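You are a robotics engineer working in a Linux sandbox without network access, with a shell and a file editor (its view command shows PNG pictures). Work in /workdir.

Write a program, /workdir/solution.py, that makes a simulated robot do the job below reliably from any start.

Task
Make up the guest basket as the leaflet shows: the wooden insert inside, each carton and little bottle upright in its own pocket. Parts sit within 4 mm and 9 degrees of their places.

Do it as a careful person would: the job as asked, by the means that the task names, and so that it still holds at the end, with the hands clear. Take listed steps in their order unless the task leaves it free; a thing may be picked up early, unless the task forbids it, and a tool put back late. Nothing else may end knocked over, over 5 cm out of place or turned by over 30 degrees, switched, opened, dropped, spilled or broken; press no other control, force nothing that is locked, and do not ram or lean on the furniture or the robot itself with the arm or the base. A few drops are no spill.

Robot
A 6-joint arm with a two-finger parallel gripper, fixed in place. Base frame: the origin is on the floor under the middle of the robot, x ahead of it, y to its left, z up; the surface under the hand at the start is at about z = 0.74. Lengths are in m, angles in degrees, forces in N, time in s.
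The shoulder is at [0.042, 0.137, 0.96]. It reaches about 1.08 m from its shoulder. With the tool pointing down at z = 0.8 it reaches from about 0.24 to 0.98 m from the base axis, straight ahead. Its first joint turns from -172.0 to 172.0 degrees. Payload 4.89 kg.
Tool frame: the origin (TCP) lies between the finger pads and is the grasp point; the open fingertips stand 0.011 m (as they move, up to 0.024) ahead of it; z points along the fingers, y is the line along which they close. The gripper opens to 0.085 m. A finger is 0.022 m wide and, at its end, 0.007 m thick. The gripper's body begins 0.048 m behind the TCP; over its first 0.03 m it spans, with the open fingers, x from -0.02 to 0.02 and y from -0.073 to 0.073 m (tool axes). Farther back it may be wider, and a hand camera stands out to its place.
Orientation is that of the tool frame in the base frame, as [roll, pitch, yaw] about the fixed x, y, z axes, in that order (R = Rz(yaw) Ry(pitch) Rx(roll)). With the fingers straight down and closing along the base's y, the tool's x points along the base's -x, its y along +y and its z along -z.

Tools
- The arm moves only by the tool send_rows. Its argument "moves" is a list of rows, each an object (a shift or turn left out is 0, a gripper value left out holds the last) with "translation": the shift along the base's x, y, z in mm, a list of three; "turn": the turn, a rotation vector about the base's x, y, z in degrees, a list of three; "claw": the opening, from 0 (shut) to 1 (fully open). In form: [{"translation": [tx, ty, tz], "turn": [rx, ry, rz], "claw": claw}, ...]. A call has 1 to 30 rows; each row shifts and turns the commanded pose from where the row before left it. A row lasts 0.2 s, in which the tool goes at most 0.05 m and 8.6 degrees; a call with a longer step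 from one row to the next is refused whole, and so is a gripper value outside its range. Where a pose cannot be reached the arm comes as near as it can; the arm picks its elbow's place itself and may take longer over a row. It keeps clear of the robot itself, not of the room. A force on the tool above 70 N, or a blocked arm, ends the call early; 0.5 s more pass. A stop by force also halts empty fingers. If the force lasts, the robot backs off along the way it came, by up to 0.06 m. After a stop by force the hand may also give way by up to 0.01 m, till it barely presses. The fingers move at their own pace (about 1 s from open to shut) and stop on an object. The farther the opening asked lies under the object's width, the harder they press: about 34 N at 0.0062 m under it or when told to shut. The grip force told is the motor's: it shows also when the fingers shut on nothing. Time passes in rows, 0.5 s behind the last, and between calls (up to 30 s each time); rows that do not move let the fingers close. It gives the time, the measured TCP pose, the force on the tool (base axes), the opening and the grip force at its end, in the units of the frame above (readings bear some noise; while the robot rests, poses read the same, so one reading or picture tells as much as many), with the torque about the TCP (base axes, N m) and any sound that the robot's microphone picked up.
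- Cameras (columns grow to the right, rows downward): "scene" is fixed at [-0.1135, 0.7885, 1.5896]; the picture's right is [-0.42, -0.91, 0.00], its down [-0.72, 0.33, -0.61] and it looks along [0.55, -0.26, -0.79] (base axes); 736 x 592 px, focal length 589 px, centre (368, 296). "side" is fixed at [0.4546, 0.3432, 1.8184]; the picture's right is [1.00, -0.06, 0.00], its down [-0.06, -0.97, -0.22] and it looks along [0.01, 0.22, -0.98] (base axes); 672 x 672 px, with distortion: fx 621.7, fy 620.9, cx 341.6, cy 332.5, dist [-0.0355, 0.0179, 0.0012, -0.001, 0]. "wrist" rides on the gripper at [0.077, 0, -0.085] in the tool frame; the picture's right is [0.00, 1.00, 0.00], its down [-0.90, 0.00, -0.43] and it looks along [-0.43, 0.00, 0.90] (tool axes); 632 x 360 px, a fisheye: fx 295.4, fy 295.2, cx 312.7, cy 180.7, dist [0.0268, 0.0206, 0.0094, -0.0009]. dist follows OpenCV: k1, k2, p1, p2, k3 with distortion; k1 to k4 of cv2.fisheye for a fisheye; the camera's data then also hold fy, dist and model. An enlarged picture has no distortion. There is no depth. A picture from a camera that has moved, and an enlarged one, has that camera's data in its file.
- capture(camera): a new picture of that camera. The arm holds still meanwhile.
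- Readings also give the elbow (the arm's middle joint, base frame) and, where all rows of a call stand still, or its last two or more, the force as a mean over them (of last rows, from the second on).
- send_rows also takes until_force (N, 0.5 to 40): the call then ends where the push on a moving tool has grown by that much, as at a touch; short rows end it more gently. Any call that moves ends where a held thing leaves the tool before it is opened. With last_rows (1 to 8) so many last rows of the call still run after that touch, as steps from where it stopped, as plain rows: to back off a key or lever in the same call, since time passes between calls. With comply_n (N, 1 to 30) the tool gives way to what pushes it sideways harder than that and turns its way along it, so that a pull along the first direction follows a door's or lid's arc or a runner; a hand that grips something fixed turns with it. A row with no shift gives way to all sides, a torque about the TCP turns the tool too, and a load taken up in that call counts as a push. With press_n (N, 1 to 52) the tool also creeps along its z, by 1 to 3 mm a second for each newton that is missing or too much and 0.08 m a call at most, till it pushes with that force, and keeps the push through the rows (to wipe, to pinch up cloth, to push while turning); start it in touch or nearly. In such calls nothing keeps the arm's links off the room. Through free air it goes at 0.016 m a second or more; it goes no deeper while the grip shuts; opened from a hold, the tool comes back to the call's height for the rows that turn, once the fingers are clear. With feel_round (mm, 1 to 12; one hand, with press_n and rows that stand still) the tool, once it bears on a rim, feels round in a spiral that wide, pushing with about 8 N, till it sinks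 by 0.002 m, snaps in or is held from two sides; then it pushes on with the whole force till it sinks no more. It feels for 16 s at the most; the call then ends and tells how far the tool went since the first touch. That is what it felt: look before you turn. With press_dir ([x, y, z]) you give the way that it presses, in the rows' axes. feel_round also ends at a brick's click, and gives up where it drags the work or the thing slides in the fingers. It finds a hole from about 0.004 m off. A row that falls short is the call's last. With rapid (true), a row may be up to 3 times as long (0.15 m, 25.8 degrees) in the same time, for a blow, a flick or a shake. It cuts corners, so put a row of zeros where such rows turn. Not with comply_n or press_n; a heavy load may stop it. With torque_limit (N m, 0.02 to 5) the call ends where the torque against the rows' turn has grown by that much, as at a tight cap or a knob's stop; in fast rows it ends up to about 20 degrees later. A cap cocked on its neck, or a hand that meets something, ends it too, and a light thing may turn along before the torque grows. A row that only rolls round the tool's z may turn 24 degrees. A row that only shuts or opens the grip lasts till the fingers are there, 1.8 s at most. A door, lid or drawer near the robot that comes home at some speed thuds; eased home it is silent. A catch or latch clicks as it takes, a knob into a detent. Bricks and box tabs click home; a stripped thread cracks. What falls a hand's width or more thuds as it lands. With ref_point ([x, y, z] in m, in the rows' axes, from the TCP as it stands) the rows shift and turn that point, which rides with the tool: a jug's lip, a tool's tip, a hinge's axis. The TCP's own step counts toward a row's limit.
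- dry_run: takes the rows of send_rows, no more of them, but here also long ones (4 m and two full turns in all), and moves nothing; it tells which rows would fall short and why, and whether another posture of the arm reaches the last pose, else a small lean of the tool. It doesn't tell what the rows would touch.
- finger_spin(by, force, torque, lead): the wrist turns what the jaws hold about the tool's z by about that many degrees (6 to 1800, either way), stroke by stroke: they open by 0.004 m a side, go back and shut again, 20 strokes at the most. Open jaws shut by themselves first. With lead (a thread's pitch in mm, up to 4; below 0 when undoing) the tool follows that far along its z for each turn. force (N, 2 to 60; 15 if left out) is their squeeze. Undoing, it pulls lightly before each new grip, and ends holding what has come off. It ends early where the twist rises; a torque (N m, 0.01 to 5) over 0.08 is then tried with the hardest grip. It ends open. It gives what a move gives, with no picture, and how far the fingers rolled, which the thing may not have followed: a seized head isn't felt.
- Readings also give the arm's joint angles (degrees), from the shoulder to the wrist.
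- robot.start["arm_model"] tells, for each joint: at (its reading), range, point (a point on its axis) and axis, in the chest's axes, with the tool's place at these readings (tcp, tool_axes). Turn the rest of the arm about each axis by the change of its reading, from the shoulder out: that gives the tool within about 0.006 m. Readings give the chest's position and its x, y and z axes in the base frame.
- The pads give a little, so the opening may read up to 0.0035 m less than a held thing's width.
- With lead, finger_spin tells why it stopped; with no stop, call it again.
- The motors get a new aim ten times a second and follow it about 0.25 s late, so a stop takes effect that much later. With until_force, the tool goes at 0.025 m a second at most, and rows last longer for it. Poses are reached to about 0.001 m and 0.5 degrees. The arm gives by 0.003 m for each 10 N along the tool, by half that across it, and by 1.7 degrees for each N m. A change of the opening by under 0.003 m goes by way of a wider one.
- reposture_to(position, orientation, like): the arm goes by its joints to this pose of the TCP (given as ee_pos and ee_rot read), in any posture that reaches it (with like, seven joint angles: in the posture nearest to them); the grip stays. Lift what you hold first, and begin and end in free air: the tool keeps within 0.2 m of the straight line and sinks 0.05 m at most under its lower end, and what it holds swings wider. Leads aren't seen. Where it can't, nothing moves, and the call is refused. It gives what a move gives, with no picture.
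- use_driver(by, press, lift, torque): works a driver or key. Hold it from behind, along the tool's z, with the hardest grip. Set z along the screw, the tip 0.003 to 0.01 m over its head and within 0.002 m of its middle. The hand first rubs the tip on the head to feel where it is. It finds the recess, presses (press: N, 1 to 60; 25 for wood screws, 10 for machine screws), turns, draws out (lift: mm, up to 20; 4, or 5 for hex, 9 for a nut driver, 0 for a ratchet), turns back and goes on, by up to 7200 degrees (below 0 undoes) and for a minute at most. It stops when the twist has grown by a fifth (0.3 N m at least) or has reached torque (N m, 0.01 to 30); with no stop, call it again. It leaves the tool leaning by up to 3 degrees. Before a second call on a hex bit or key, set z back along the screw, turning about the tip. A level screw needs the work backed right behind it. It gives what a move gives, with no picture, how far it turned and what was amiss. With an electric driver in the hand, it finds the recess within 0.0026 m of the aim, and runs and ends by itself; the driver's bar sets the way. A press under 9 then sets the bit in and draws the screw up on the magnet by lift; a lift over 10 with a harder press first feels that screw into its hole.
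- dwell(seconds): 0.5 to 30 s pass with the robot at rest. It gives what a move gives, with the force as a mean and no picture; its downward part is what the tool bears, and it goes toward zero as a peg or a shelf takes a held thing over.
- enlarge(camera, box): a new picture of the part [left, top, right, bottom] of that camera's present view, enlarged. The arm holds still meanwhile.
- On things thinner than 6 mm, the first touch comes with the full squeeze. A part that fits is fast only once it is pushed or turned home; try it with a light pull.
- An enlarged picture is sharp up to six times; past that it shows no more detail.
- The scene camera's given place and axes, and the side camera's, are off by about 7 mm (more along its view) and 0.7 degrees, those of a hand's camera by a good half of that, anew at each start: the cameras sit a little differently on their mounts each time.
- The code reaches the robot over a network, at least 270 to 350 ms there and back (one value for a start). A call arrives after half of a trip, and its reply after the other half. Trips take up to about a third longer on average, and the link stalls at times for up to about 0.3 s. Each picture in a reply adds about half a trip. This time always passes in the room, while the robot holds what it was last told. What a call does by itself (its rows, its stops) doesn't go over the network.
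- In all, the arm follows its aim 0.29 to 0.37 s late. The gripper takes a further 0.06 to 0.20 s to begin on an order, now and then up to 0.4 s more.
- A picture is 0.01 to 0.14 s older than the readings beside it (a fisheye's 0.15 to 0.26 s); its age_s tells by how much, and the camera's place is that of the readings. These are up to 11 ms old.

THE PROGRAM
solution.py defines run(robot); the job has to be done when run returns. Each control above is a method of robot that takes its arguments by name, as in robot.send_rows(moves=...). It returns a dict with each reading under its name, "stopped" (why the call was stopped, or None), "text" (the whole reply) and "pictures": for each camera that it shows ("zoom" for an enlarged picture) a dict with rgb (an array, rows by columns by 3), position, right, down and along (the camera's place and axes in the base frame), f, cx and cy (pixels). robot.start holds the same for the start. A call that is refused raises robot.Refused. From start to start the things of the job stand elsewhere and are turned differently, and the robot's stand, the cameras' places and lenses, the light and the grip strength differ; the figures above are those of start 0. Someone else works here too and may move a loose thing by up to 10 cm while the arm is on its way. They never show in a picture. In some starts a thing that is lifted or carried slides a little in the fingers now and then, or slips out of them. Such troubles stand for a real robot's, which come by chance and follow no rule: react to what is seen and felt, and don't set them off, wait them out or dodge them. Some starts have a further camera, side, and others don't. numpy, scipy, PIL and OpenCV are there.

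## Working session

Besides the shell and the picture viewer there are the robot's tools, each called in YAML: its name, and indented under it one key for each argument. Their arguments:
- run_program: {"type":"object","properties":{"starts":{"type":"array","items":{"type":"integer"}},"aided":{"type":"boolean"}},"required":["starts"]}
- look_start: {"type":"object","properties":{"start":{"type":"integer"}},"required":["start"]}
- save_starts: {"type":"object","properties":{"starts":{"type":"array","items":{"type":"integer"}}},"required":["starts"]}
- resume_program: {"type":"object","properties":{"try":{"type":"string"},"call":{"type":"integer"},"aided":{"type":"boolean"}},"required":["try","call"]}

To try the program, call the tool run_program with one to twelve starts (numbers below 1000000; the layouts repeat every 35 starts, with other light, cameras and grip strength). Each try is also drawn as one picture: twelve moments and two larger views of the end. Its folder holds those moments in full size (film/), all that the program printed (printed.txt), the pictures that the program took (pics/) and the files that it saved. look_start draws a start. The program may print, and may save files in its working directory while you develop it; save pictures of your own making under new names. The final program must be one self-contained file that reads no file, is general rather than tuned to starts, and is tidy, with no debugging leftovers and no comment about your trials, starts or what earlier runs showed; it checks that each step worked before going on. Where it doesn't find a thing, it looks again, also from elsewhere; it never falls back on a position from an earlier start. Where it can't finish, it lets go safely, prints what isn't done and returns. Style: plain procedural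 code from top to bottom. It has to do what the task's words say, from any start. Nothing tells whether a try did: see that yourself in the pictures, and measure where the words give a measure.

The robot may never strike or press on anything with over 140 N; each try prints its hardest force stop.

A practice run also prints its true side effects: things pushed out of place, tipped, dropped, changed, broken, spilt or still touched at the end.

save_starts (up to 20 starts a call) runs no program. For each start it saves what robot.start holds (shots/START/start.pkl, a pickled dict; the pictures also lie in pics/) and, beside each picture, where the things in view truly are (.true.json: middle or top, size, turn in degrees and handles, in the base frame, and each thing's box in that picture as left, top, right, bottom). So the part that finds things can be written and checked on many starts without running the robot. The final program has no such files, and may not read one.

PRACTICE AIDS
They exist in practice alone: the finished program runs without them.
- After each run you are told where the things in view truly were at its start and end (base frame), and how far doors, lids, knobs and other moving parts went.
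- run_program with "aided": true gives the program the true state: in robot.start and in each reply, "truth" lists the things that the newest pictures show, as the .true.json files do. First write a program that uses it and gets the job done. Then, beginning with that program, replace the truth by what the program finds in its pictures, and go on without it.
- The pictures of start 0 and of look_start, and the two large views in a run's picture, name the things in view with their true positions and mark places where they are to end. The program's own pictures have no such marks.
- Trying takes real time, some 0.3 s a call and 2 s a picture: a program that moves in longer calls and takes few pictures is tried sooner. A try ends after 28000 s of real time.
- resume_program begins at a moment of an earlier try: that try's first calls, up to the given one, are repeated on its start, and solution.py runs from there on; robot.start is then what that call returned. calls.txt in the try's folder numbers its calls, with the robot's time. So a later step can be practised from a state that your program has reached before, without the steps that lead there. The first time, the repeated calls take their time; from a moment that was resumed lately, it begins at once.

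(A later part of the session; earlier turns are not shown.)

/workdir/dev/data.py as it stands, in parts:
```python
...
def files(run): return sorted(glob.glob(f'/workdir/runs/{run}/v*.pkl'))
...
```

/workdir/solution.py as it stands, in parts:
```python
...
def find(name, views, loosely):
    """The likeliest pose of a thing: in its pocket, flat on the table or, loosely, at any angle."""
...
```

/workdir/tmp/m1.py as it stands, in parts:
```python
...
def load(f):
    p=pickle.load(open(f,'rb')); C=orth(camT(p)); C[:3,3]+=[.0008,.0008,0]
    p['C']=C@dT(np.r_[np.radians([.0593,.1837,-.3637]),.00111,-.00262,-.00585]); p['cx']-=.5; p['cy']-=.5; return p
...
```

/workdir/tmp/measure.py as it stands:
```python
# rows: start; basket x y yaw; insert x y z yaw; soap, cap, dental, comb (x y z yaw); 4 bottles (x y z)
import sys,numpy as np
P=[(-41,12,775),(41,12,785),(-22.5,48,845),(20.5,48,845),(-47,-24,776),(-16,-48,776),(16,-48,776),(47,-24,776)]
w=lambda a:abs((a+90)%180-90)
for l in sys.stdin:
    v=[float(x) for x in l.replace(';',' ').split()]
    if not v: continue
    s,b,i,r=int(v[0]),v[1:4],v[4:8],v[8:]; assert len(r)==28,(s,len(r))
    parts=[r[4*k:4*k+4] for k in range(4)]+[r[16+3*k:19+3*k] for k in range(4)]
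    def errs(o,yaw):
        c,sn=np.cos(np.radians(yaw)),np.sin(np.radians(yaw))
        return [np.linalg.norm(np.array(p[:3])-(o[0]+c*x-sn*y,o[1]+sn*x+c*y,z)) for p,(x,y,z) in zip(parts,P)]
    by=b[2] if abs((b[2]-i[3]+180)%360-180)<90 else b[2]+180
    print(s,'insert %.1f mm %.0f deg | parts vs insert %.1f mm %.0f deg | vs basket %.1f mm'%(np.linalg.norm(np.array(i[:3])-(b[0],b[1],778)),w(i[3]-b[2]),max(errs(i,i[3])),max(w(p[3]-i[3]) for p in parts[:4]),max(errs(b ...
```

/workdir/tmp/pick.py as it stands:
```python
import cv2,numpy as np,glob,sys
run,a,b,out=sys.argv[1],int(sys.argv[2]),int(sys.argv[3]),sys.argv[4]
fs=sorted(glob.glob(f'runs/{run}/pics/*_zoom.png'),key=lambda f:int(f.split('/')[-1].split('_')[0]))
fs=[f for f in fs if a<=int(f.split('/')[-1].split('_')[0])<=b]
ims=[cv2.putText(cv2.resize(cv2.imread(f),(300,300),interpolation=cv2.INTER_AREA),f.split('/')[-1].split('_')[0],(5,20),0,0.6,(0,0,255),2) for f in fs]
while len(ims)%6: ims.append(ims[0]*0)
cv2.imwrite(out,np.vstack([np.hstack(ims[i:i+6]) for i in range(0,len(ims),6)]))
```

run_program:
  starts: [1072,1073,1074,1075,1076,1077,1078,1079,1080,1081,1082]

```text
start 1072: the program ran to its end; ended at 503 s after 250 calls; force stops 0; side effects: none; picture: runs/042_start1072/film.png
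truly, at the start (base frame, m): guest basket middle [0.698, 0.098, 0.784], turned -92.0 degrees; wooden insert middle [0.705, 0.321, 0.773], turned -89.0 degrees; guest soap carton middle [0.909, -0.122, 0.766], turned -26.0 degrees; shower cap carton middle [0.798, -0.162, 0.776], turned 43.0 degrees; dental kit carton middle [0.472, -0.147, 0.748], turned -34.0 degrees; comb carton middle [0.627, -0.171, 0.748], turned 32.0 degrees; guest shampoo miniature middle [0.466, 0.419, 0.767], turned 8.0 degrees; guest conditioner miniature middle [0.577, 0.469, 0.767], turned 92.0 degrees; guest bath gel miniature middle [0.468, 0.493, 0.767], turned -134.0 degrees; guest lotion miniature middle [0.521, 0.137, 0.767], turned 108.0 degrees
truly, at the end (base frame, m): guest basket middle [0.698, 0.098, 0.784], turned -92.0 degrees; wooden insert middle [0.698, 0.098, 0.778], turned -92.0 degrees; guest soap carton middle [0.712, 0.139, 0.775], turned -92.0 degrees; shower cap carton middle [0.708, 0.057, 0.785], turned -93.0 degrees; dental kit carton middle [0.746, 0.119, 0.845], turned -92.0 degrees; comb carton middle [0.745, 0.077, 0.845], turned -92.0 degrees; guest shampoo miniature middle [0.676, 0.146, 0.776], turned -21.0 degrees; guest conditioner miniature middle [0.65, 0.116, 0.776], turned 84.0 degrees; guest bath gel miniature middle [0.649, 0.085, 0.776], turned -95.0 degrees; guest lotion miniature middle [0.672, 0.052, 0.776], turned 45.0 degrees; leaflet middle [0.95, 0.192, 0.873], turned -90.0 degrees
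The guest basket is made up.

start 1073: the program ran to its end; ended at 506 s after 256 calls; force stops 0; side effects: none; picture: runs/042_start1073/film.png
truly, at the start (base frame, m): guest basket middle [0.515, 0.566, 0.784], turned -50.0 degrees; wooden insert middle [0.371, 0.781, 0.773], turned 146.0 degrees; guest soap carton middle [0.661, 0.643, 0.766], turned -27.0 degrees; shower cap carton middle [0.749, 0.551, 0.776], turned 173.0 degrees; dental kit carton middle [0.532, 0.238, 0.748], turned 46.0 degrees; comb carton middle [0.67, 0.338, 0.748], turned 30.0 degrees; guest shampoo miniature middle [0.183, 0.792, 0.767], turned -164.0 degrees; guest conditioner miniature middle [0.325, 0.537, 0.767], turned 172.0 degrees; guest bath gel miniature middle [0.116, 0.762, 0.767], turned -44.0 degrees; guest lotion miniature middle [0.122, 0.536, 0.767], turned 88.0 degrees
truly, at the end (base frame, m): guest basket middle [0.515, 0.566, 0.784], turned -50.0 degrees; wooden insert middle [0.514, 0.568, 0.778], turned -50.0 degrees; guest soap carton middle [0.496, 0.607, 0.775], turned -50.0 degrees; shower cap carton middle [0.55, 0.545, 0.785], turned 130.0 degrees; dental kit carton middle [0.536, 0.616, 0.845], turned -50.0 degrees; comb carton middle [0.563, 0.584, 0.845], turned -50.0 degrees; guest shampoo miniature middle [0.465, 0.588, 0.776], turned -151.0 degrees; guest conditioner miniature middle [0.466, 0.549, 0.776], turned 173.0 degrees; guest bath gel miniature middle [0.487, 0.524, 0.776], turned -155.0 degrees; guest lotion miniature middle [0.527, 0.517, 0.776], turned 9.0 degrees
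The guest basket is made up.

start 1074: the program ran to its end; ended at 516 s after 264 calls; force stops 0; side effects: none; picture: runs/042_start1074/film.png
truly, at the start (base frame, m): guest basket middle [0.608, 0.538, 0.784], turned -45.0 degrees; wooden insert middle [0.444, 0.868, 0.773], turned -148.0 degrees; guest soap carton middle [0.717, 0.671, 0.766], turned -175.0 degrees; shower cap carton middle [0.804, 0.45, 0.776], turned 79.0 degrees; dental kit carton middle [0.618, 0.268, 0.748], turned 46.0 degrees; comb carton middle [0.73, 0.316, 0.748], turned 17.0 degrees; guest shampoo miniature middle [0.481, 0.724, 0.767], turned 157.0 degrees; guest conditioner miniature middle [0.429, 0.44, 0.767], turned -167.0 degrees; guest bath gel miniature middle [0.237, 0.695, 0.767], turned 37.0 degrees; guest lotion miniature middle [0.256, 0.759, 0.767], turned 11.0 degrees
truly, at the end (base frame, m): guest basket middle [0.608, 0.538, 0.784], turned -45.0 degrees; wooden insert middle [0.609, 0.537, 0.778], turned -45.0 degrees; guest soap carton middle [0.588, 0.576, 0.775], turned -45.0 degrees; shower cap carton middle [0.646, 0.515, 0.785], turned -45.0 degrees; dental kit carton middle [0.627, 0.586, 0.845], turned -45.0 degrees; comb carton middle [0.657, 0.557, 0.845], turned -45.0 degrees; guest shampoo miniature middle [0.559, 0.553, 0.776], turned -160.0 degrees; guest conditioner miniature middle [0.563, 0.514, 0.776], turned -153.0 degrees; guest bath gel miniature middle [0.586, 0.492, 0.776], turned -59.0 degrees; guest lotion miniature middle [0.626, 0.486, 0.776], turned -71.0 degrees
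The guest basket is made up.

start 1075: the program ran to its end; ended at 511 s after 256 calls; force stops 0; side effects: none; picture: runs/042_start1075/film.png
truly, at the start (base frame, m): guest basket middle [0.476, 0.608, 0.784], turned -47.0 degrees; wooden insert middle [0.307, 0.796, 0.773], turned 115.0 degrees; guest soap carton middle [0.472, 0.299, 0.766], turned -59.0 degrees; shower cap carton middle [0.412, 0.44, 0.776], turned -94.0 degrees; dental kit carton middle [0.58, 0.338, 0.748], turned 40.0 degrees; comb carton middle [0.641, 0.401, 0.748], turned 52.0 degrees; guest shampoo miniature middle [0.359, 0.486, 0.767], turned 135.0 degrees; guest conditioner miniature middle [0.332, 0.424, 0.767], turned -133.0 degrees; guest bath gel miniature middle [0.112, 0.686, 0.767], turned -100.0 degrees; guest lotion miniature middle [0.113, 0.825, 0.767], turned -36.0 degrees
truly, at the end (base frame, m): guest basket middle [0.477, 0.608, 0.784], turned -47.0 degrees; wooden insert middle [0.475, 0.607, 0.778], turned -48.0 degrees; guest soap carton middle [0.457, 0.646, 0.775], turned -48.0 degrees; shower cap carton middle [0.511, 0.585, 0.785], turned 132.0 degrees; dental kit carton middle [0.497, 0.656, 0.845], turned -48.0 degrees; comb carton middle [0.524, 0.624, 0.845], turned -48.0 degrees; guest shampoo miniature middle [0.427, 0.626, 0.776], turned -155.0 degrees; guest conditioner miniature middle [0.429, 0.587, 0.776], turned -132.0 degrees; guest bath gel miniature middle [0.45, 0.563, 0.776], turned -65.0 degrees; guest lotion miniature middle [0.49, 0.556, 0.776], turned -122.0 degrees; leaflet middle [0.563, 0.889, 0.873], turned -47.0 degrees
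The guest basket is made up.

start 1076: the program ran to its end; ended at 544 s after 291 calls; force stops 0; side effects: none; picture: runs/042_start1076/film.png
truly, at the start (base frame, m): guest basket middle [0.401, 0.378, 0.784], turned -134.0 degrees; wooden insert middle [0.424, 0.786, 0.773], turned -59.0 degrees; guest soap carton middle [0.464, 0.611, 0.766], turned 72.0 degrees; shower cap carton middle [0.607, 0.553, 0.776], turned 49.0 degrees; dental kit carton middle [0.66, 0.285, 0.748], turned 48.0 degrees; comb carton middle [0.737, 0.364, 0.748], turned 19.0 degrees; guest shampoo miniature middle [0.173, 0.542, 0.767], turned 8.0 degrees; guest conditioner miniature middle [0.302, 0.648, 0.767], turned 71.0 degrees; guest bath gel miniature middle [0.536, 0.463, 0.767], turned 169.0 degrees; guest lotion miniature middle [0.172, 0.635, 0.767], turned 179.0 degrees
truly, at the end (base frame, m): guest basket middle [0.401, 0.378, 0.784], turned -134.0 degrees; wooden insert middle [0.402, 0.378, 0.778], turned -135.0 degrees; guest soap carton middle [0.439, 0.398, 0.775], turned 45.0 degrees; shower cap carton middle [0.381, 0.341, 0.785], turned 45.0 degrees; dental kit carton middle [0.452, 0.36, 0.845], turned 45.0 degrees; comb carton middle [0.421, 0.331, 0.845], turned -135.0 degrees; guest shampoo miniature middle [0.419, 0.429, 0.776], turned 0.0 degrees; guest conditioner miniature middle [0.38, 0.425, 0.776], turned 41.0 degrees; guest bath gel miniature middle [0.356, 0.4, 0.776], turned 162.0 degrees; guest lotion miniature middle [0.351, 0.362, 0.776], turned -177.0 degrees
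The guest basket is made up.

start 1077: the program ran to its end; ended at 542 s after 280 calls; force stops 0; side effects: none; picture: runs/042_start1077/film.png
truly, at the start (base frame, m): guest basket middle [0.436, 0.63, 0.784], turned 39.0 degrees; wooden insert middle [0.33, 0.932, 0.773], turned -147.0 degrees; guest soap carton middle [0.364, 0.353, 0.766], turned -95.0 degrees; shower cap carton middle [0.748, 0.362, 0.776], turned 84.0 degrees; dental kit carton middle [0.571, 0.368, 0.748], turned 36.0 degrees; comb carton middle [0.612, 0.459, 0.748], turned 60.0 degrees; guest shampoo miniature middle [0.248, 0.472, 0.767], turned -151.0 degrees; guest conditioner miniature middle [0.302, 0.717, 0.767], turned -165.0 degrees; guest bath gel miniature middle [0.175, 0.909, 0.767], turned -115.0 degrees; guest lotion miniature middle [0.247, 0.657, 0.767], turned 54.0 degrees
truly, at the end (base frame, m): guest basket middle [0.436, 0.63, 0.784], turned 38.0 degrees; wooden insert middle [0.436, 0.63, 0.778], turned -142.0 degrees; guest soap carton middle [0.476, 0.646, 0.775], turned -142.0 degrees; shower cap carton middle [0.41, 0.595, 0.785], turned 38.0 degrees; dental kit carton middle [0.483, 0.606, 0.845], turned -142.0 degrees; comb carton middle [0.45, 0.58, 0.845], turned 38.0 degrees; guest shampoo miniature middle [0.459, 0.678, 0.776], turned -154.0 degrees; guest conditioner miniature middle [0.419, 0.678, 0.776], turned 158.0 degrees; guest bath gel miniature middle [0.394, 0.658, 0.776], turned -141.0 degrees; guest lotion miniature middle [0.384, 0.62, 0.776], turned 50.0 degrees; leaflet middle [0.69, 0.822, 0.873], turned -51.0 degrees
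The guest basket is made up.

start 1078: the program ran to its end; ended at 631 s after 301 calls; force stops 0; side effects: none; picture: runs/042_start1078/film.png
truly, at the start (base frame, m): guest basket middle [0.754, -0.069, 0.784], turned 91.0 degrees; wooden insert middle [0.646, 0.205, 0.773], turned -89.0 degrees; guest soap carton middle [0.844, -0.385, 0.766], turned -49.0 degrees; shower cap carton middle [0.902, -0.313, 0.776], turned 76.0 degrees; dental kit carton middle [0.528, -0.301, 0.748], turned -11.0 degrees; comb carton middle [0.741, -0.324, 0.748], turned -4.0 degrees; guest shampoo miniature middle [0.857, 0.27, 0.767], turned -40.0 degrees; guest conditioner miniature middle [0.637, 0.326, 0.767], turned 31.0 degrees; guest bath gel miniature middle [0.53, -0.119, 0.767], turned -176.0 degrees; guest lotion miniature middle [0.497, -0.018, 0.767], turned 19.0 degrees
truly, at the end (base frame, m): guest basket middle [0.754, -0.069, 0.784], turned 91.0 degrees; wooden insert middle [0.755, -0.07, 0.778], turned -89.0 degrees; guest soap carton middle [0.767, -0.028, 0.775], turned 91.0 degrees; shower cap carton middle [0.767, -0.111, 0.785], turned 91.0 degrees; dental kit carton middle [0.802, -0.046, 0.845], turned -89.0 degrees; comb carton middle [0.803, -0.089, 0.845], turned -89.0 degrees; guest shampoo miniature middle [0.73, -0.023, 0.776], turned -103.0 degrees; guest conditioner miniature middle [0.707, -0.054, 0.776], turned 24.0 degrees; guest bath gel miniature middle [0.708, -0.086, 0.776], turned 135.0 degrees; guest lotion miniature middle [0.732, -0.117, 0.776], turned -14.0 degrees; leaflet middle [1.025, 0.011, 0.873], turned -87.0 degrees
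The guest basket is made up.

start 1079: the program ran to its end; ended at 476 s after 245 calls; force stops 0; side effects: none; picture: runs/042_start1079/film.png
truly, at the start (base frame, m): guest basket middle [0.502, 0.573, 0.784], turned -45.0 degrees; wooden insert middle [0.394, 0.798, 0.773], turned -36.0 degrees; guest soap carton middle [0.723, 0.487, 0.766], turned -80.0 degrees; shower cap carton middle [0.618, 0.689, 0.776], turned 38.0 degrees; dental kit carton middle [0.585, 0.307, 0.748], turned 48.0 degrees; comb carton middle [0.669, 0.352, 0.748], turned 35.0 degrees; guest shampoo miniature middle [0.336, 0.525, 0.767], turned 115.0 degrees; guest conditioner miniature middle [0.291, 0.625, 0.767], turned -116.0 degrees; guest bath gel miniature middle [0.13, 0.798, 0.767], turned -13.0 degrees; guest lotion miniature middle [0.274, 0.532, 0.767], turned -36.0 degrees
truly, at the end (base frame, m): guest basket middle [0.502, 0.573, 0.784], turned -45.0 degrees; wooden insert middle [0.502, 0.573, 0.778], turned -45.0 degrees; guest soap carton middle [0.481, 0.611, 0.775], turned -45.0 degrees; shower cap carton middle [0.539, 0.553, 0.785], turned -46.0 degrees; dental kit carton middle [0.521, 0.622, 0.845], turned -46.0 degrees; comb carton middle [0.55, 0.592, 0.845], turned -45.0 degrees; guest shampoo miniature middle [0.452, 0.589, 0.776], turned 147.0 degrees; guest conditioner miniature middle [0.458, 0.551, 0.776], turned -118.0 degrees; guest bath gel miniature middle [0.48, 0.528, 0.776], turned 32.0 degrees; guest lotion miniature middle [0.519, 0.523, 0.776], turned -107.0 degrees; leaflet middle [0.74, 0.782, 0.873], turned -44.0 degrees
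The guest basket is made up.

start 1080: the program ran to its end; ended at 480 s after 246 calls; force stops 0; side effects: none; picture: runs/042_start1080/film.png
truly, at the start (base frame, m): guest basket middle [0.542, 0.545, 0.784], turned -44.0 degrees; wooden insert middle [0.386, 0.717, 0.773], turned -43.0 degrees; guest soap carton middle [0.427, 0.274, 0.766], turned -47.0 degrees; shower cap carton middle [0.79, 0.512, 0.776], turned 151.0 degrees; dental kit carton middle [0.694, 0.261, 0.748], turned 41.0 degrees; comb carton middle [0.76, 0.359, 0.748], turned 74.0 degrees; guest shampoo miniature middle [0.421, 0.904, 0.767], turned 137.0 degrees; guest conditioner miniature middle [0.217, 0.632, 0.767], turned 25.0 degrees; guest bath gel miniature middle [0.473, 0.405, 0.767], turned 140.0 degrees; guest lotion miniature middle [0.304, 0.451, 0.767], turned 178.0 degrees
truly, at the end (base frame, m): guest basket middle [0.541, 0.545, 0.784], turned -44.0 degrees; wooden insert middle [0.542, 0.545, 0.778], turned -44.0 degrees; guest soap carton middle [0.521, 0.581, 0.775], turned -44.0 degrees; shower cap carton middle [0.58, 0.524, 0.785], turned 136.0 degrees; dental kit carton middle [0.56, 0.596, 0.845], turned -44.0 degrees; comb carton middle [0.59, 0.566, 0.845], turned -44.0 degrees; guest shampoo miniature middle [0.492, 0.56, 0.776], turned 140.0 degrees; guest conditioner miniature middle [0.497, 0.522, 0.776], turned 25.0 degrees; guest bath gel miniature middle [0.52, 0.5, 0.776], turned 92.0 degrees; guest lotion miniature middle [0.56, 0.496, 0.776], turned 115.0 degrees; leaflet middle [0.687, 0.802, 0.873], turned -36.0 degrees
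The guest basket is made up.

start 1081: the program ran to its end; ended at 548 s after 267 calls; force stops 0; side effects: none; picture: runs/042_start1081/film.png
truly, at the start (base frame, m): guest basket middle [0.679, 0.325, 0.784], turned -45.0 degrees; wooden insert middle [0.556, 0.516, 0.773], turned -44.0 degrees; guest soap carton middle [0.874, 0.214, 0.766], turned -48.0 degrees; shower cap carton middle [0.757, 0.444, 0.776], turned 129.0 degrees; dental kit carton middle [0.786, 0.05, 0.748], turned 56.0 degrees; comb carton middle [0.839, 0.131, 0.748], turned 55.0 degrees; guest shampoo miniature middle [0.498, 0.686, 0.767], turned -56.0 degrees; guest conditioner miniature middle [0.426, 0.391, 0.767], turned 92.0 degrees; guest bath gel miniature middle [0.617, 0.158, 0.767], turned -88.0 degrees; guest lotion miniature middle [0.442, 0.626, 0.767], turned -26.0 degrees
truly, at the end (base frame, m): guest basket middle [0.679, 0.325, 0.784], turned -45.0 degrees; wooden insert middle [0.679, 0.325, 0.778], turned -45.0 degrees; guest soap carton middle [0.659, 0.362, 0.775], turned -45.0 degrees; shower cap carton middle [0.716, 0.304, 0.785], turned 135.0 degrees; dental kit carton middle [0.696, 0.374, 0.845], turned -45.0 degrees; comb carton middle [0.727, 0.344, 0.845], turned -45.0 degrees; guest shampoo miniature middle [0.629, 0.34, 0.776], turned -119.0 degrees; guest conditioner miniature middle [0.633, 0.303, 0.776], turned 135.0 degrees; guest bath gel miniature middle [0.656, 0.279, 0.776], turned -95.0 degrees; guest lotion miniature middle [0.695, 0.275, 0.776], turned -76.0 degrees; leaflet middle [0.88, 0.563, 0.873], turned -44.0 degrees
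The guest basket is made up.

start 1082: the program ran to its end; ended at 510 s after 245 calls; force stops 0; side effects: none; picture: runs/042_start1082/film.png
truly, at the start (base frame, m): guest basket middle [0.502, 0.593, 0.784], turned -48.0 degrees; wooden insert middle [0.217, 0.766, 0.773], turned 134.0 degrees; guest soap carton middle [0.354, 0.511, 0.766], turned 77.0 degrees; shower cap carton middle [0.82, 0.427, 0.776], turned 104.0 degrees; dental kit carton middle [0.588, 0.27, 0.748], turned 38.0 degrees; comb carton middle [0.677, 0.391, 0.748], turned 39.0 degrees; guest shampoo miniature middle [0.402, 0.367, 0.767], turned -83.0 degrees; guest conditioner miniature middle [0.222, 0.591, 0.767], turned 35.0 degrees; guest bath gel miniature middle [0.38, 0.46, 0.767], turned 120.0 degrees; guest lotion miniature middle [0.014, 0.74, 0.767], turned -21.0 degrees
truly, at the end (base frame, m): guest basket middle [0.503, 0.594, 0.784], turned -48.0 degrees; wooden insert middle [0.502, 0.594, 0.778], turned -48.0 degrees; guest soap carton middle [0.483, 0.633, 0.775], turned 132.0 degrees; shower cap carton middle [0.539, 0.572, 0.785], turned -48.0 degrees; dental kit carton middle [0.523, 0.644, 0.845], turned -48.0 degrees; comb carton middle [0.551, 0.61, 0.845], turned -48.0 degrees; guest shampoo miniature middle [0.453, 0.613, 0.776], turned -33.0 degrees; guest conditioner miniature middle [0.457, 0.574, 0.776], turned 28.0 degrees; guest bath gel miniature middle [0.477, 0.55, 0.776], turned 142.0 degrees; guest lotion miniature middle [0.516, 0.544, 0.776], turned -115.0 degrees; leaflet middle [0.695, 0.767, 0.873], turned -45.0 degrees
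The guest basket is made up.
```

```bash
cd /workdir && sync; python3 tmp/measure.py <<'E'
1072 698 98 -92; 698 98 778 -92; 712 139 775 -92; 708 57 785 -93; 746 119 845 -92; 745 77 845 -92; 676 146 776; 650 116 776; 649 85 776; 672 52 776
1073 515 566 -50; 514 568 778 -50; 496 607 775 -50; 550 545 785 130; 536 616 845 -50; 563 584 845 -50; 465 588 776; 466 549 776; 487 524 776; 527 517 776
1074 608 538 -45; 609 537 778 -45; 588 576 775 -45; 646 515 785 -45; 627 586 845 -45; 657 557 845 -45; 559 553 776; 563 514 776; 586 492 776; 626 486 776
1075 477 608 -47; 475 607 778 -48; 457 646 775 -48; 511 585 785 132; 497 656 845 -48; 524 624 845 -48; 427 626 776; 429 587 776; 450 563 776; 490 556 776
1076 401 378 -134; 402 378 778 -135; 439 398 775 45; 381 341 785 45; 452 360 845 45; 421 331 845 -135; 419 429 776; 380 425 776; 356 400 776; 351 362 776
1077 436 630 38; 436 630 778 -142; 476 646 775 -142; 410 595 785 38; 483 606 845 -142; 450 580 845 38; 459 678 776; 419 678 776; 394 658 776; 384 620 776
1078 754 -69 91; 755 -70 778 -89; 767 -28 775 91; 767 -111 785 91; 802 -46 845 -89; 803 -89 845 -89; 730 -23 776; 707 -54 776; 708 -86 776; 732 -117 776
1079 502 573 -45; 502 573 778 -45; 481 611 775 -45; 539 553 785 -46; 521 622 845 -46; 550 592 845 -45; 452 589 776; 458 551 776; 480 528 776; 519 523 776
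1080 541 545 -44; 542 545 778 -44; 521 581 775 -44; 580 524 785 136; 560 596 845 -44; 590 566 845 -44; 492 560 776; 497 522 776; 520 500 776; 560 496 776
1081 679 325 -45; 679 325 778 -45; 659 362 775 -45; 716 304 785 135; 696 374 845 -45; 727 344 845 -45; 629 340 776; 633 303 776; 656 279 776; 695 275 776
1082 503 594 -48; 502 594 778 -48; 483 633 775 132; 539 572 785 -48; 523 644 845 -48; 551 610 845 -48; 453 613 776; 457 574 776; 477 550 776; 516 544 776; 
E
cat > tmp/events.py <<'E'
# searches (single wrist picture, move, wrist + scene picture) in each try
import glob,json,re,numpy as np,cv2,sys
rows=[]
for run in sorted(glob.glob('runs/04[0-2]_*')):
    calls=[l.split()[3] for l in open(run+'/calls.txt')]
    fs=sorted(glob.glob(run+'/pics/*_zoom.png'),key=lambda f:int(f.split('/')[-1].split('_')[0]))
    assert len(fs)==calls.count('enlarge'),(run,len(fs))
    sc=np.array(json.load(open(run+'/pics/000_scene.json'))['position'])
    it=iter(fs); s=''; files=[]
    for c in calls:
        f=next(it) if c=='enlarge' else None
        files.append(f)
        s+= {'send_rows':'m','dwell':'d'}.get(c) or ('S' if np.linalg.norm(np.array(json.load(open(f[:-3]+'json'))['position'])-sc)<0.02 else 'w')
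    ev=[m for m in re.finditer(r'(m+w){2,}S',s)]
    out=[]
    for k,m in enumerate(ev):
        n=m.group().count('w')
        if m.end()==len(s) or k==0 or n==3: continue
        prev=s.rfind('S',0,m.start()); moves=len(re.match('m+',m.group()).group())
        out.append((m.start()+1,n,moves)); rows.append((run,files[prev],files[m.end()-1],files[s.find('S',m.end())],moves))
    print(run[-4:],len(s),'long looks',[m.group().count('w') for m in ev],out)
import pickle; pickle.dump(rows,open('tmp/events.pkl','wb'))
E
python3 tmp/events.py; for r in runs/04[0-2]_*; do cmp -s $r/solution.py solution.py || echo differs $r; done
```

```text
1072 insert 0.0 mm 0 deg | parts vs insert 1.4 mm 1 deg | vs basket 1.4 mm
1073 insert 2.2 mm 0 deg | parts vs insert 1.3 mm 0 deg | vs basket 3.5 mm
1074 insert 1.4 mm 0 deg | parts vs insert 1.6 mm 0 deg | vs basket 2.5 mm
1075 insert 2.2 mm 1 deg | parts vs insert 1.4 mm 0 deg | vs basket 3.0 mm
1076 insert 1.0 mm 1 deg | parts vs insert 1.9 mm 0 deg | vs basket 3.2 mm
1077 insert 0.0 mm 0 deg | parts vs insert 1.1 mm 0 deg | vs basket 1.1 mm
1078 insert 1.4 mm 0 deg | parts vs insert 1.1 mm 0 deg | vs basket 1.7 mm
1079 insert 0.0 mm 0 deg | parts vs insert 1.4 mm 1 deg | vs basket 1.4 mm
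1080 insert 1.0 mm 0 deg | parts vs insert 1.3 mm 0 deg | vs basket 2.1 mm
1081 insert 0.0 mm 0 deg | parts vs insert 1.3 mm 0 deg | vs basket 1.3 mm
1082 insert 1.0 mm 0 deg | parts vs insert 1.4 mm 0 deg | vs basket 1.6 mm
1048 291 long looks [7, 3, 2] []
1049 233 long looks [7, 3, 2] []
1050 301 long looks [7, 3, 2] []
1051 260 long looks [7, 3, 2] []
1052 236 long looks [7, 3, 2] []
1053 275 long looks [7, 2, 3, 2] [(20, 2, 5)]
1054 232 long looks [7, 3, 2] []
1055 243 long looks [7, 3, 2] []
1056 315 long looks [7, 3, 2, 2, 2, 2, 2] [(165, 2, 5), (203, 2, 5), (218, 2, 4), (255, 2, 5)]
1057 267 long looks [7, 2, 3, 2, 2] [(20, 2, 5), (180, 2, 5)]
1058 252 long looks [7, 3, 2, 2] [(193, 2, 5)]
1059 252 long looks [7, 3, 2, 2] [(73, 2, 5)]
1060 261 long looks [7, 3, 2] []
1061 233 long looks [7, 3, 2] []
1062 243 long looks [7, 2, 3, 2] [(20, 2, 1)]
1063 260 long looks [7, 2, 3, 2, 2] [(20, 2, 1), (200, 2, 5)]
1064 267 long looks [7, 3, 2] []
1065 256 long looks [7, 3, 2] []
1066 233 long looks [7, 3, 2] []
1067 256 long looks [7, 3, 2] []
1068 260 long looks [7, 3, 2] []
1069 284 long looks [7, 3, 2] []
1070 232 long looks [7, 3, 2] []
1071 257 long looks [7, 3, 2] []
1072 250 long looks [7, 3, 2] []
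1073 256 long looks [7, 3, 2] []
1074 264 long looks [7, 3, 2, 2] [(228, 2, 5)]
1075 256 long looks [7, 3, 2] []
1076 291 long looks [7, 3, 2, 2] [(250, 2, 1)]
1077 280 long looks [7, 2, 3, 2] [(20, 2, 1)]
1078 301 long looks [7, 3, 2, 2] [(165, 2, 2)]
1079 245 long looks [7, 3, 2] []
1080 246 long looks [7, 2, 3, 2] [(20, 2, 1)]
1081 267 long looks [7, 2, 3, 2] [(20, 2, 1)]
1082 245 long looks [7, 2, 3, 2] [(20, 2, 1)]
```

```bash
cd /workdir && python3 - <<'E'
import pickle,cv2,numpy as np
rows=pickle.load(open('tmp/events.pkl','rb'))
S=200
tiles=[]
for run,a,b,c,m in rows:
    t=np.hstack([cv2.resize(cv2.imread(f),(S,S),interpolation=cv2.INTER_AREA) for f in (a,b,c)])
    cv2.putText(t,'%s #%s moves %d'%(run[-4:],a.split('/')[-1][:3],m),(4,18),0,0.6,(0,0,255),2)
    tiles.append(np.pad(t,((2,2),(6,6),(0,0))))
while len(tiles)%3: tiles.append(tiles[0]*0)
cv2.imwrite('tmp/a.jpg',np.vstack([np.hstack(tiles[i:i+3]) for i in range(0,len(tiles),3)]))
# end views of the last eleven
import glob
ims=[]
for run in sorted(glob.glob('runs/042_*')):
    f=sorted(glob.glob(run+'/pics/*_zoom.png'),key=lambda f:int(f.split('/')[-1].split('_')[0]))[-1]
    ims.append(cv2.putText(cv2.resize(cv2.imread(f),(360,360),interpolation=cv2.INTER_AREA),run[-4:],(4,20),0,0.7,(0,0,255),2))
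ims.append(ims[0]*0)
cv2.imwrite('tmp/b.jpg',np.vstack([np.hstack(ims[i:i+4]) for i in range(0,12,4)]))
E
```

```text
(no output)
```

View /workdir/tmp/a.jpg

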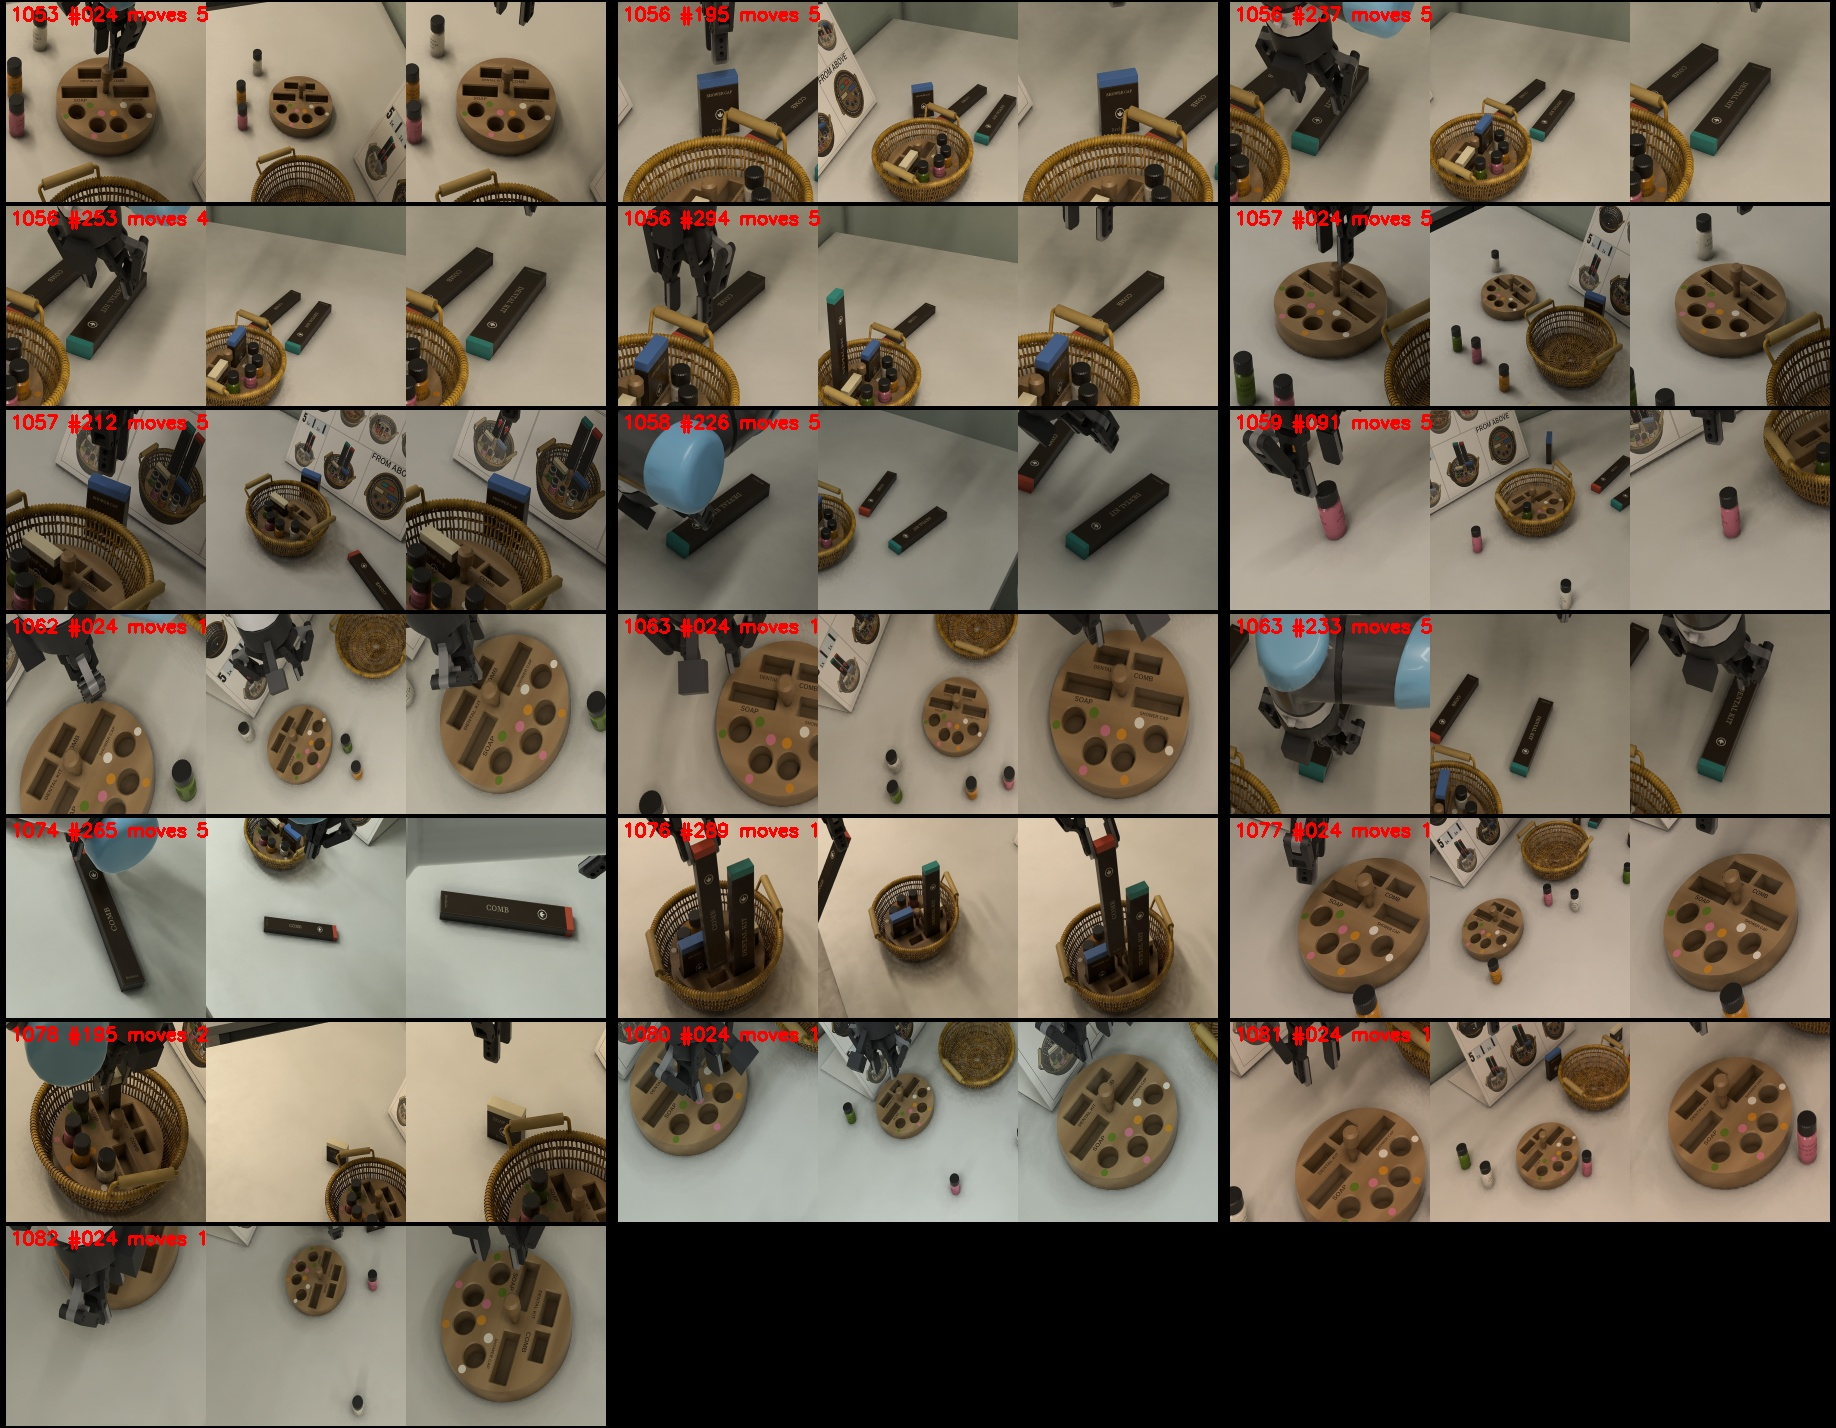

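View /workdir/tmp/b.jpg

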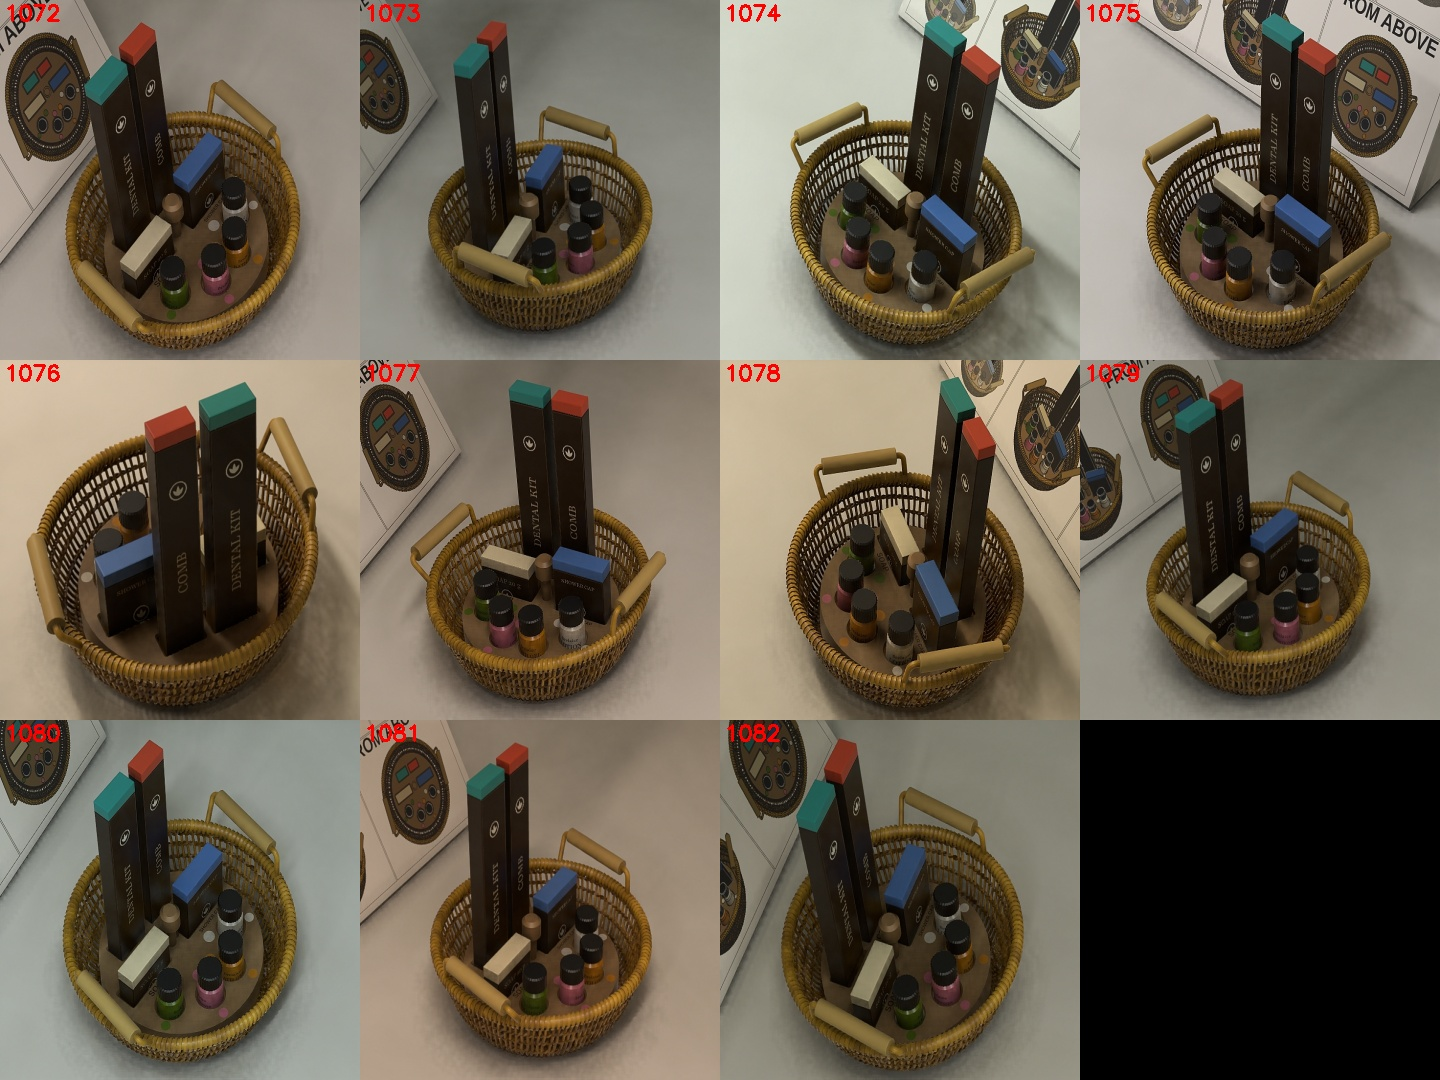

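```bash
cd /workdir && python3 tmp/pick.py 042_start1078 172 222 tmp/a.jpg; sed -n 148,175p runs/042_start1078/calls.txt | tr '\n' ';'; echo; sed -n 222,240p runs/042_start1074/calls.txt | tr '\n' ';'; python3 - <<'E'
import cv2,numpy as np,glob
T=[]
for r in ['041_start1062','041_start1063','042_start1077','042_start1080','042_start1081','042_start1082']:
    t=np.vstack([cv2.resize(cv2.imread(f'runs/{r}/pics/{n}_zoom.png'),(240,240),interpolation=cv2.INTER_AREA) for n in ('020','024')])
    T.append(cv2.putText(t,r[-4:],(4,20),0,0.7,(0,0,255),2))
cv2.imwrite('tmp/b.jpg',np.hstack(T))
E
```

```text
148 300.5 s dwell;149 305.1 s send_rows;150 305.6 s enlarge;151 306.2 s enlarge;152 310.4 s send_rows;153 310.8 s enlarge;154 311.4 s enlarge;155 314.0 s send_rows;156 318.1 s send_rows;157 318.5 s enlarge;158 319.1 s enlarge;159 321.5 s send_rows;160 323.5 s send_rows;161 325.6 s send_rows;162 326.0 s enlarge;163 326.6 s enlarge;164 328.8 s dwell;165 333.9 s send_rows;166 336.9 s send_rows;167 337.3 s enlarge;168 341.7 s send_rows;169 342.1 s enlarge;170 342.8 s enlarge;171 351.2 s send_rows;172 351.5 s enlarge;173 352.1 s enlarge;174 356.9 s send_rows;175 357.3 s enlarge;
222 429.1 s send_rows;223 429.4 s enlarge;224 429.9 s enlarge;225 435.6 s send_rows;226 435.9 s enlarge;227 436.4 s enlarge;228 439.4 s send_rows;229 440.9 s send_rows;230 442.9 s send_rows;231 451.3 s send_rows;232 454.2 s send_rows;233 454.5 s enlarge;234 458.7 s send_rows;235 459.0 s enlarge;236 459.4 s enlarge;237 467.1 s send_rows;238 467.4 s enlarge;239 467.9 s enlarge;240 473.6 s send_rows;
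```

View /workdir/tmp/a.jpg

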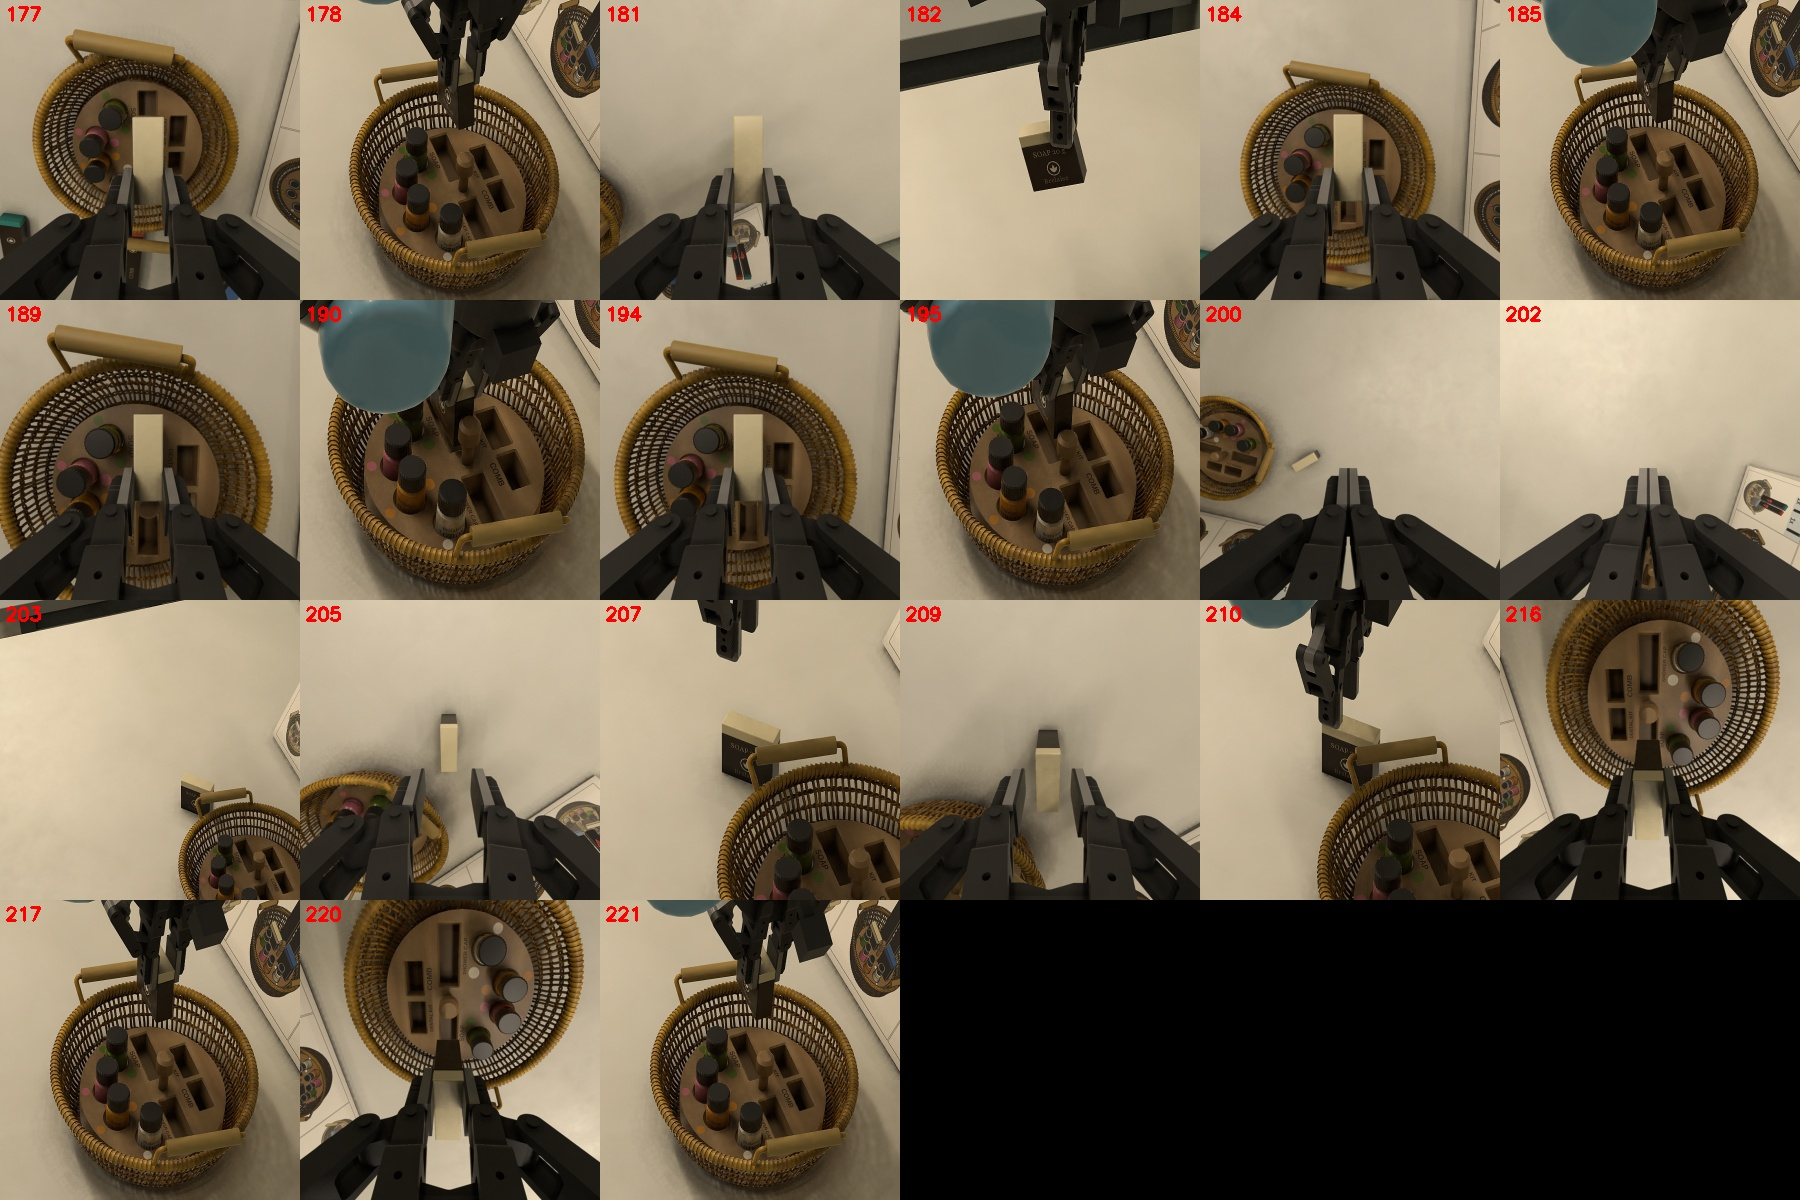

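View /workdir/tmp/b.jpg

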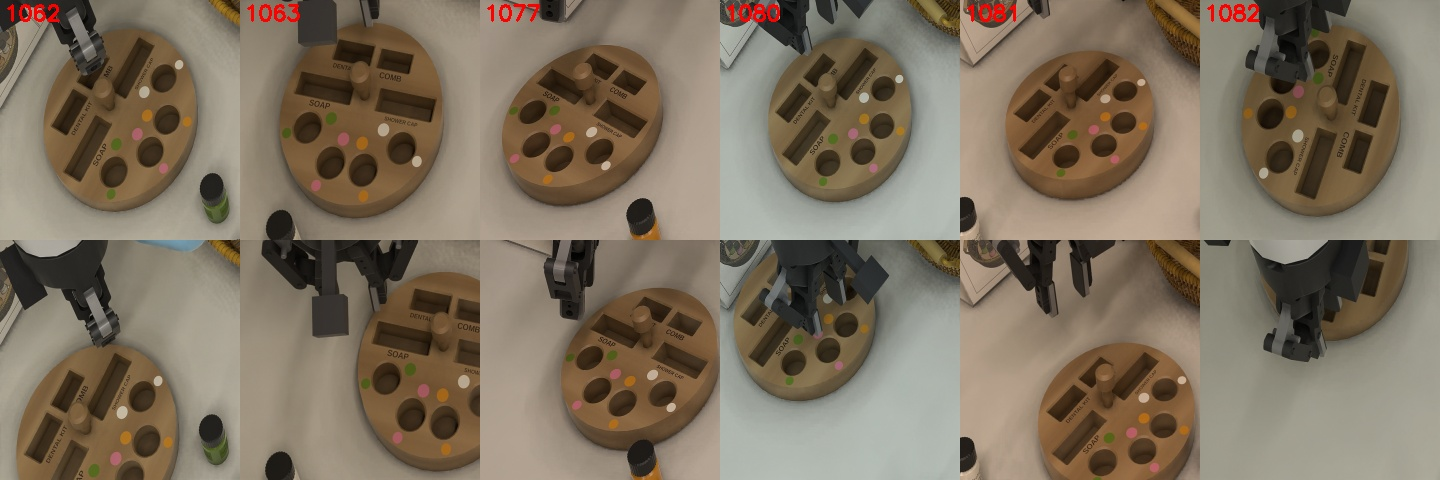

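```bash
cd /workdir && cmp solution.py old/final_v14.py && cmp solution.py runs/042_start1082/solution.py && echo "same file as tried"; grep -nE 'open\(|imread|imwrite|pickle|truth|note\(|print\(|^import|^from' solution.py; python3 tmp/lint.py; sync
```

```text
same file as tried
6:from functools import lru_cache
7:from itertools import permutations, product
9:import cv2
10:import numpy as np
11:from scipy.spatial.transform import Rotation
1793:    print("Not in place: " + ", ".join(undone) if undone else "The guest basket is made up.")
unused {'run'}
```

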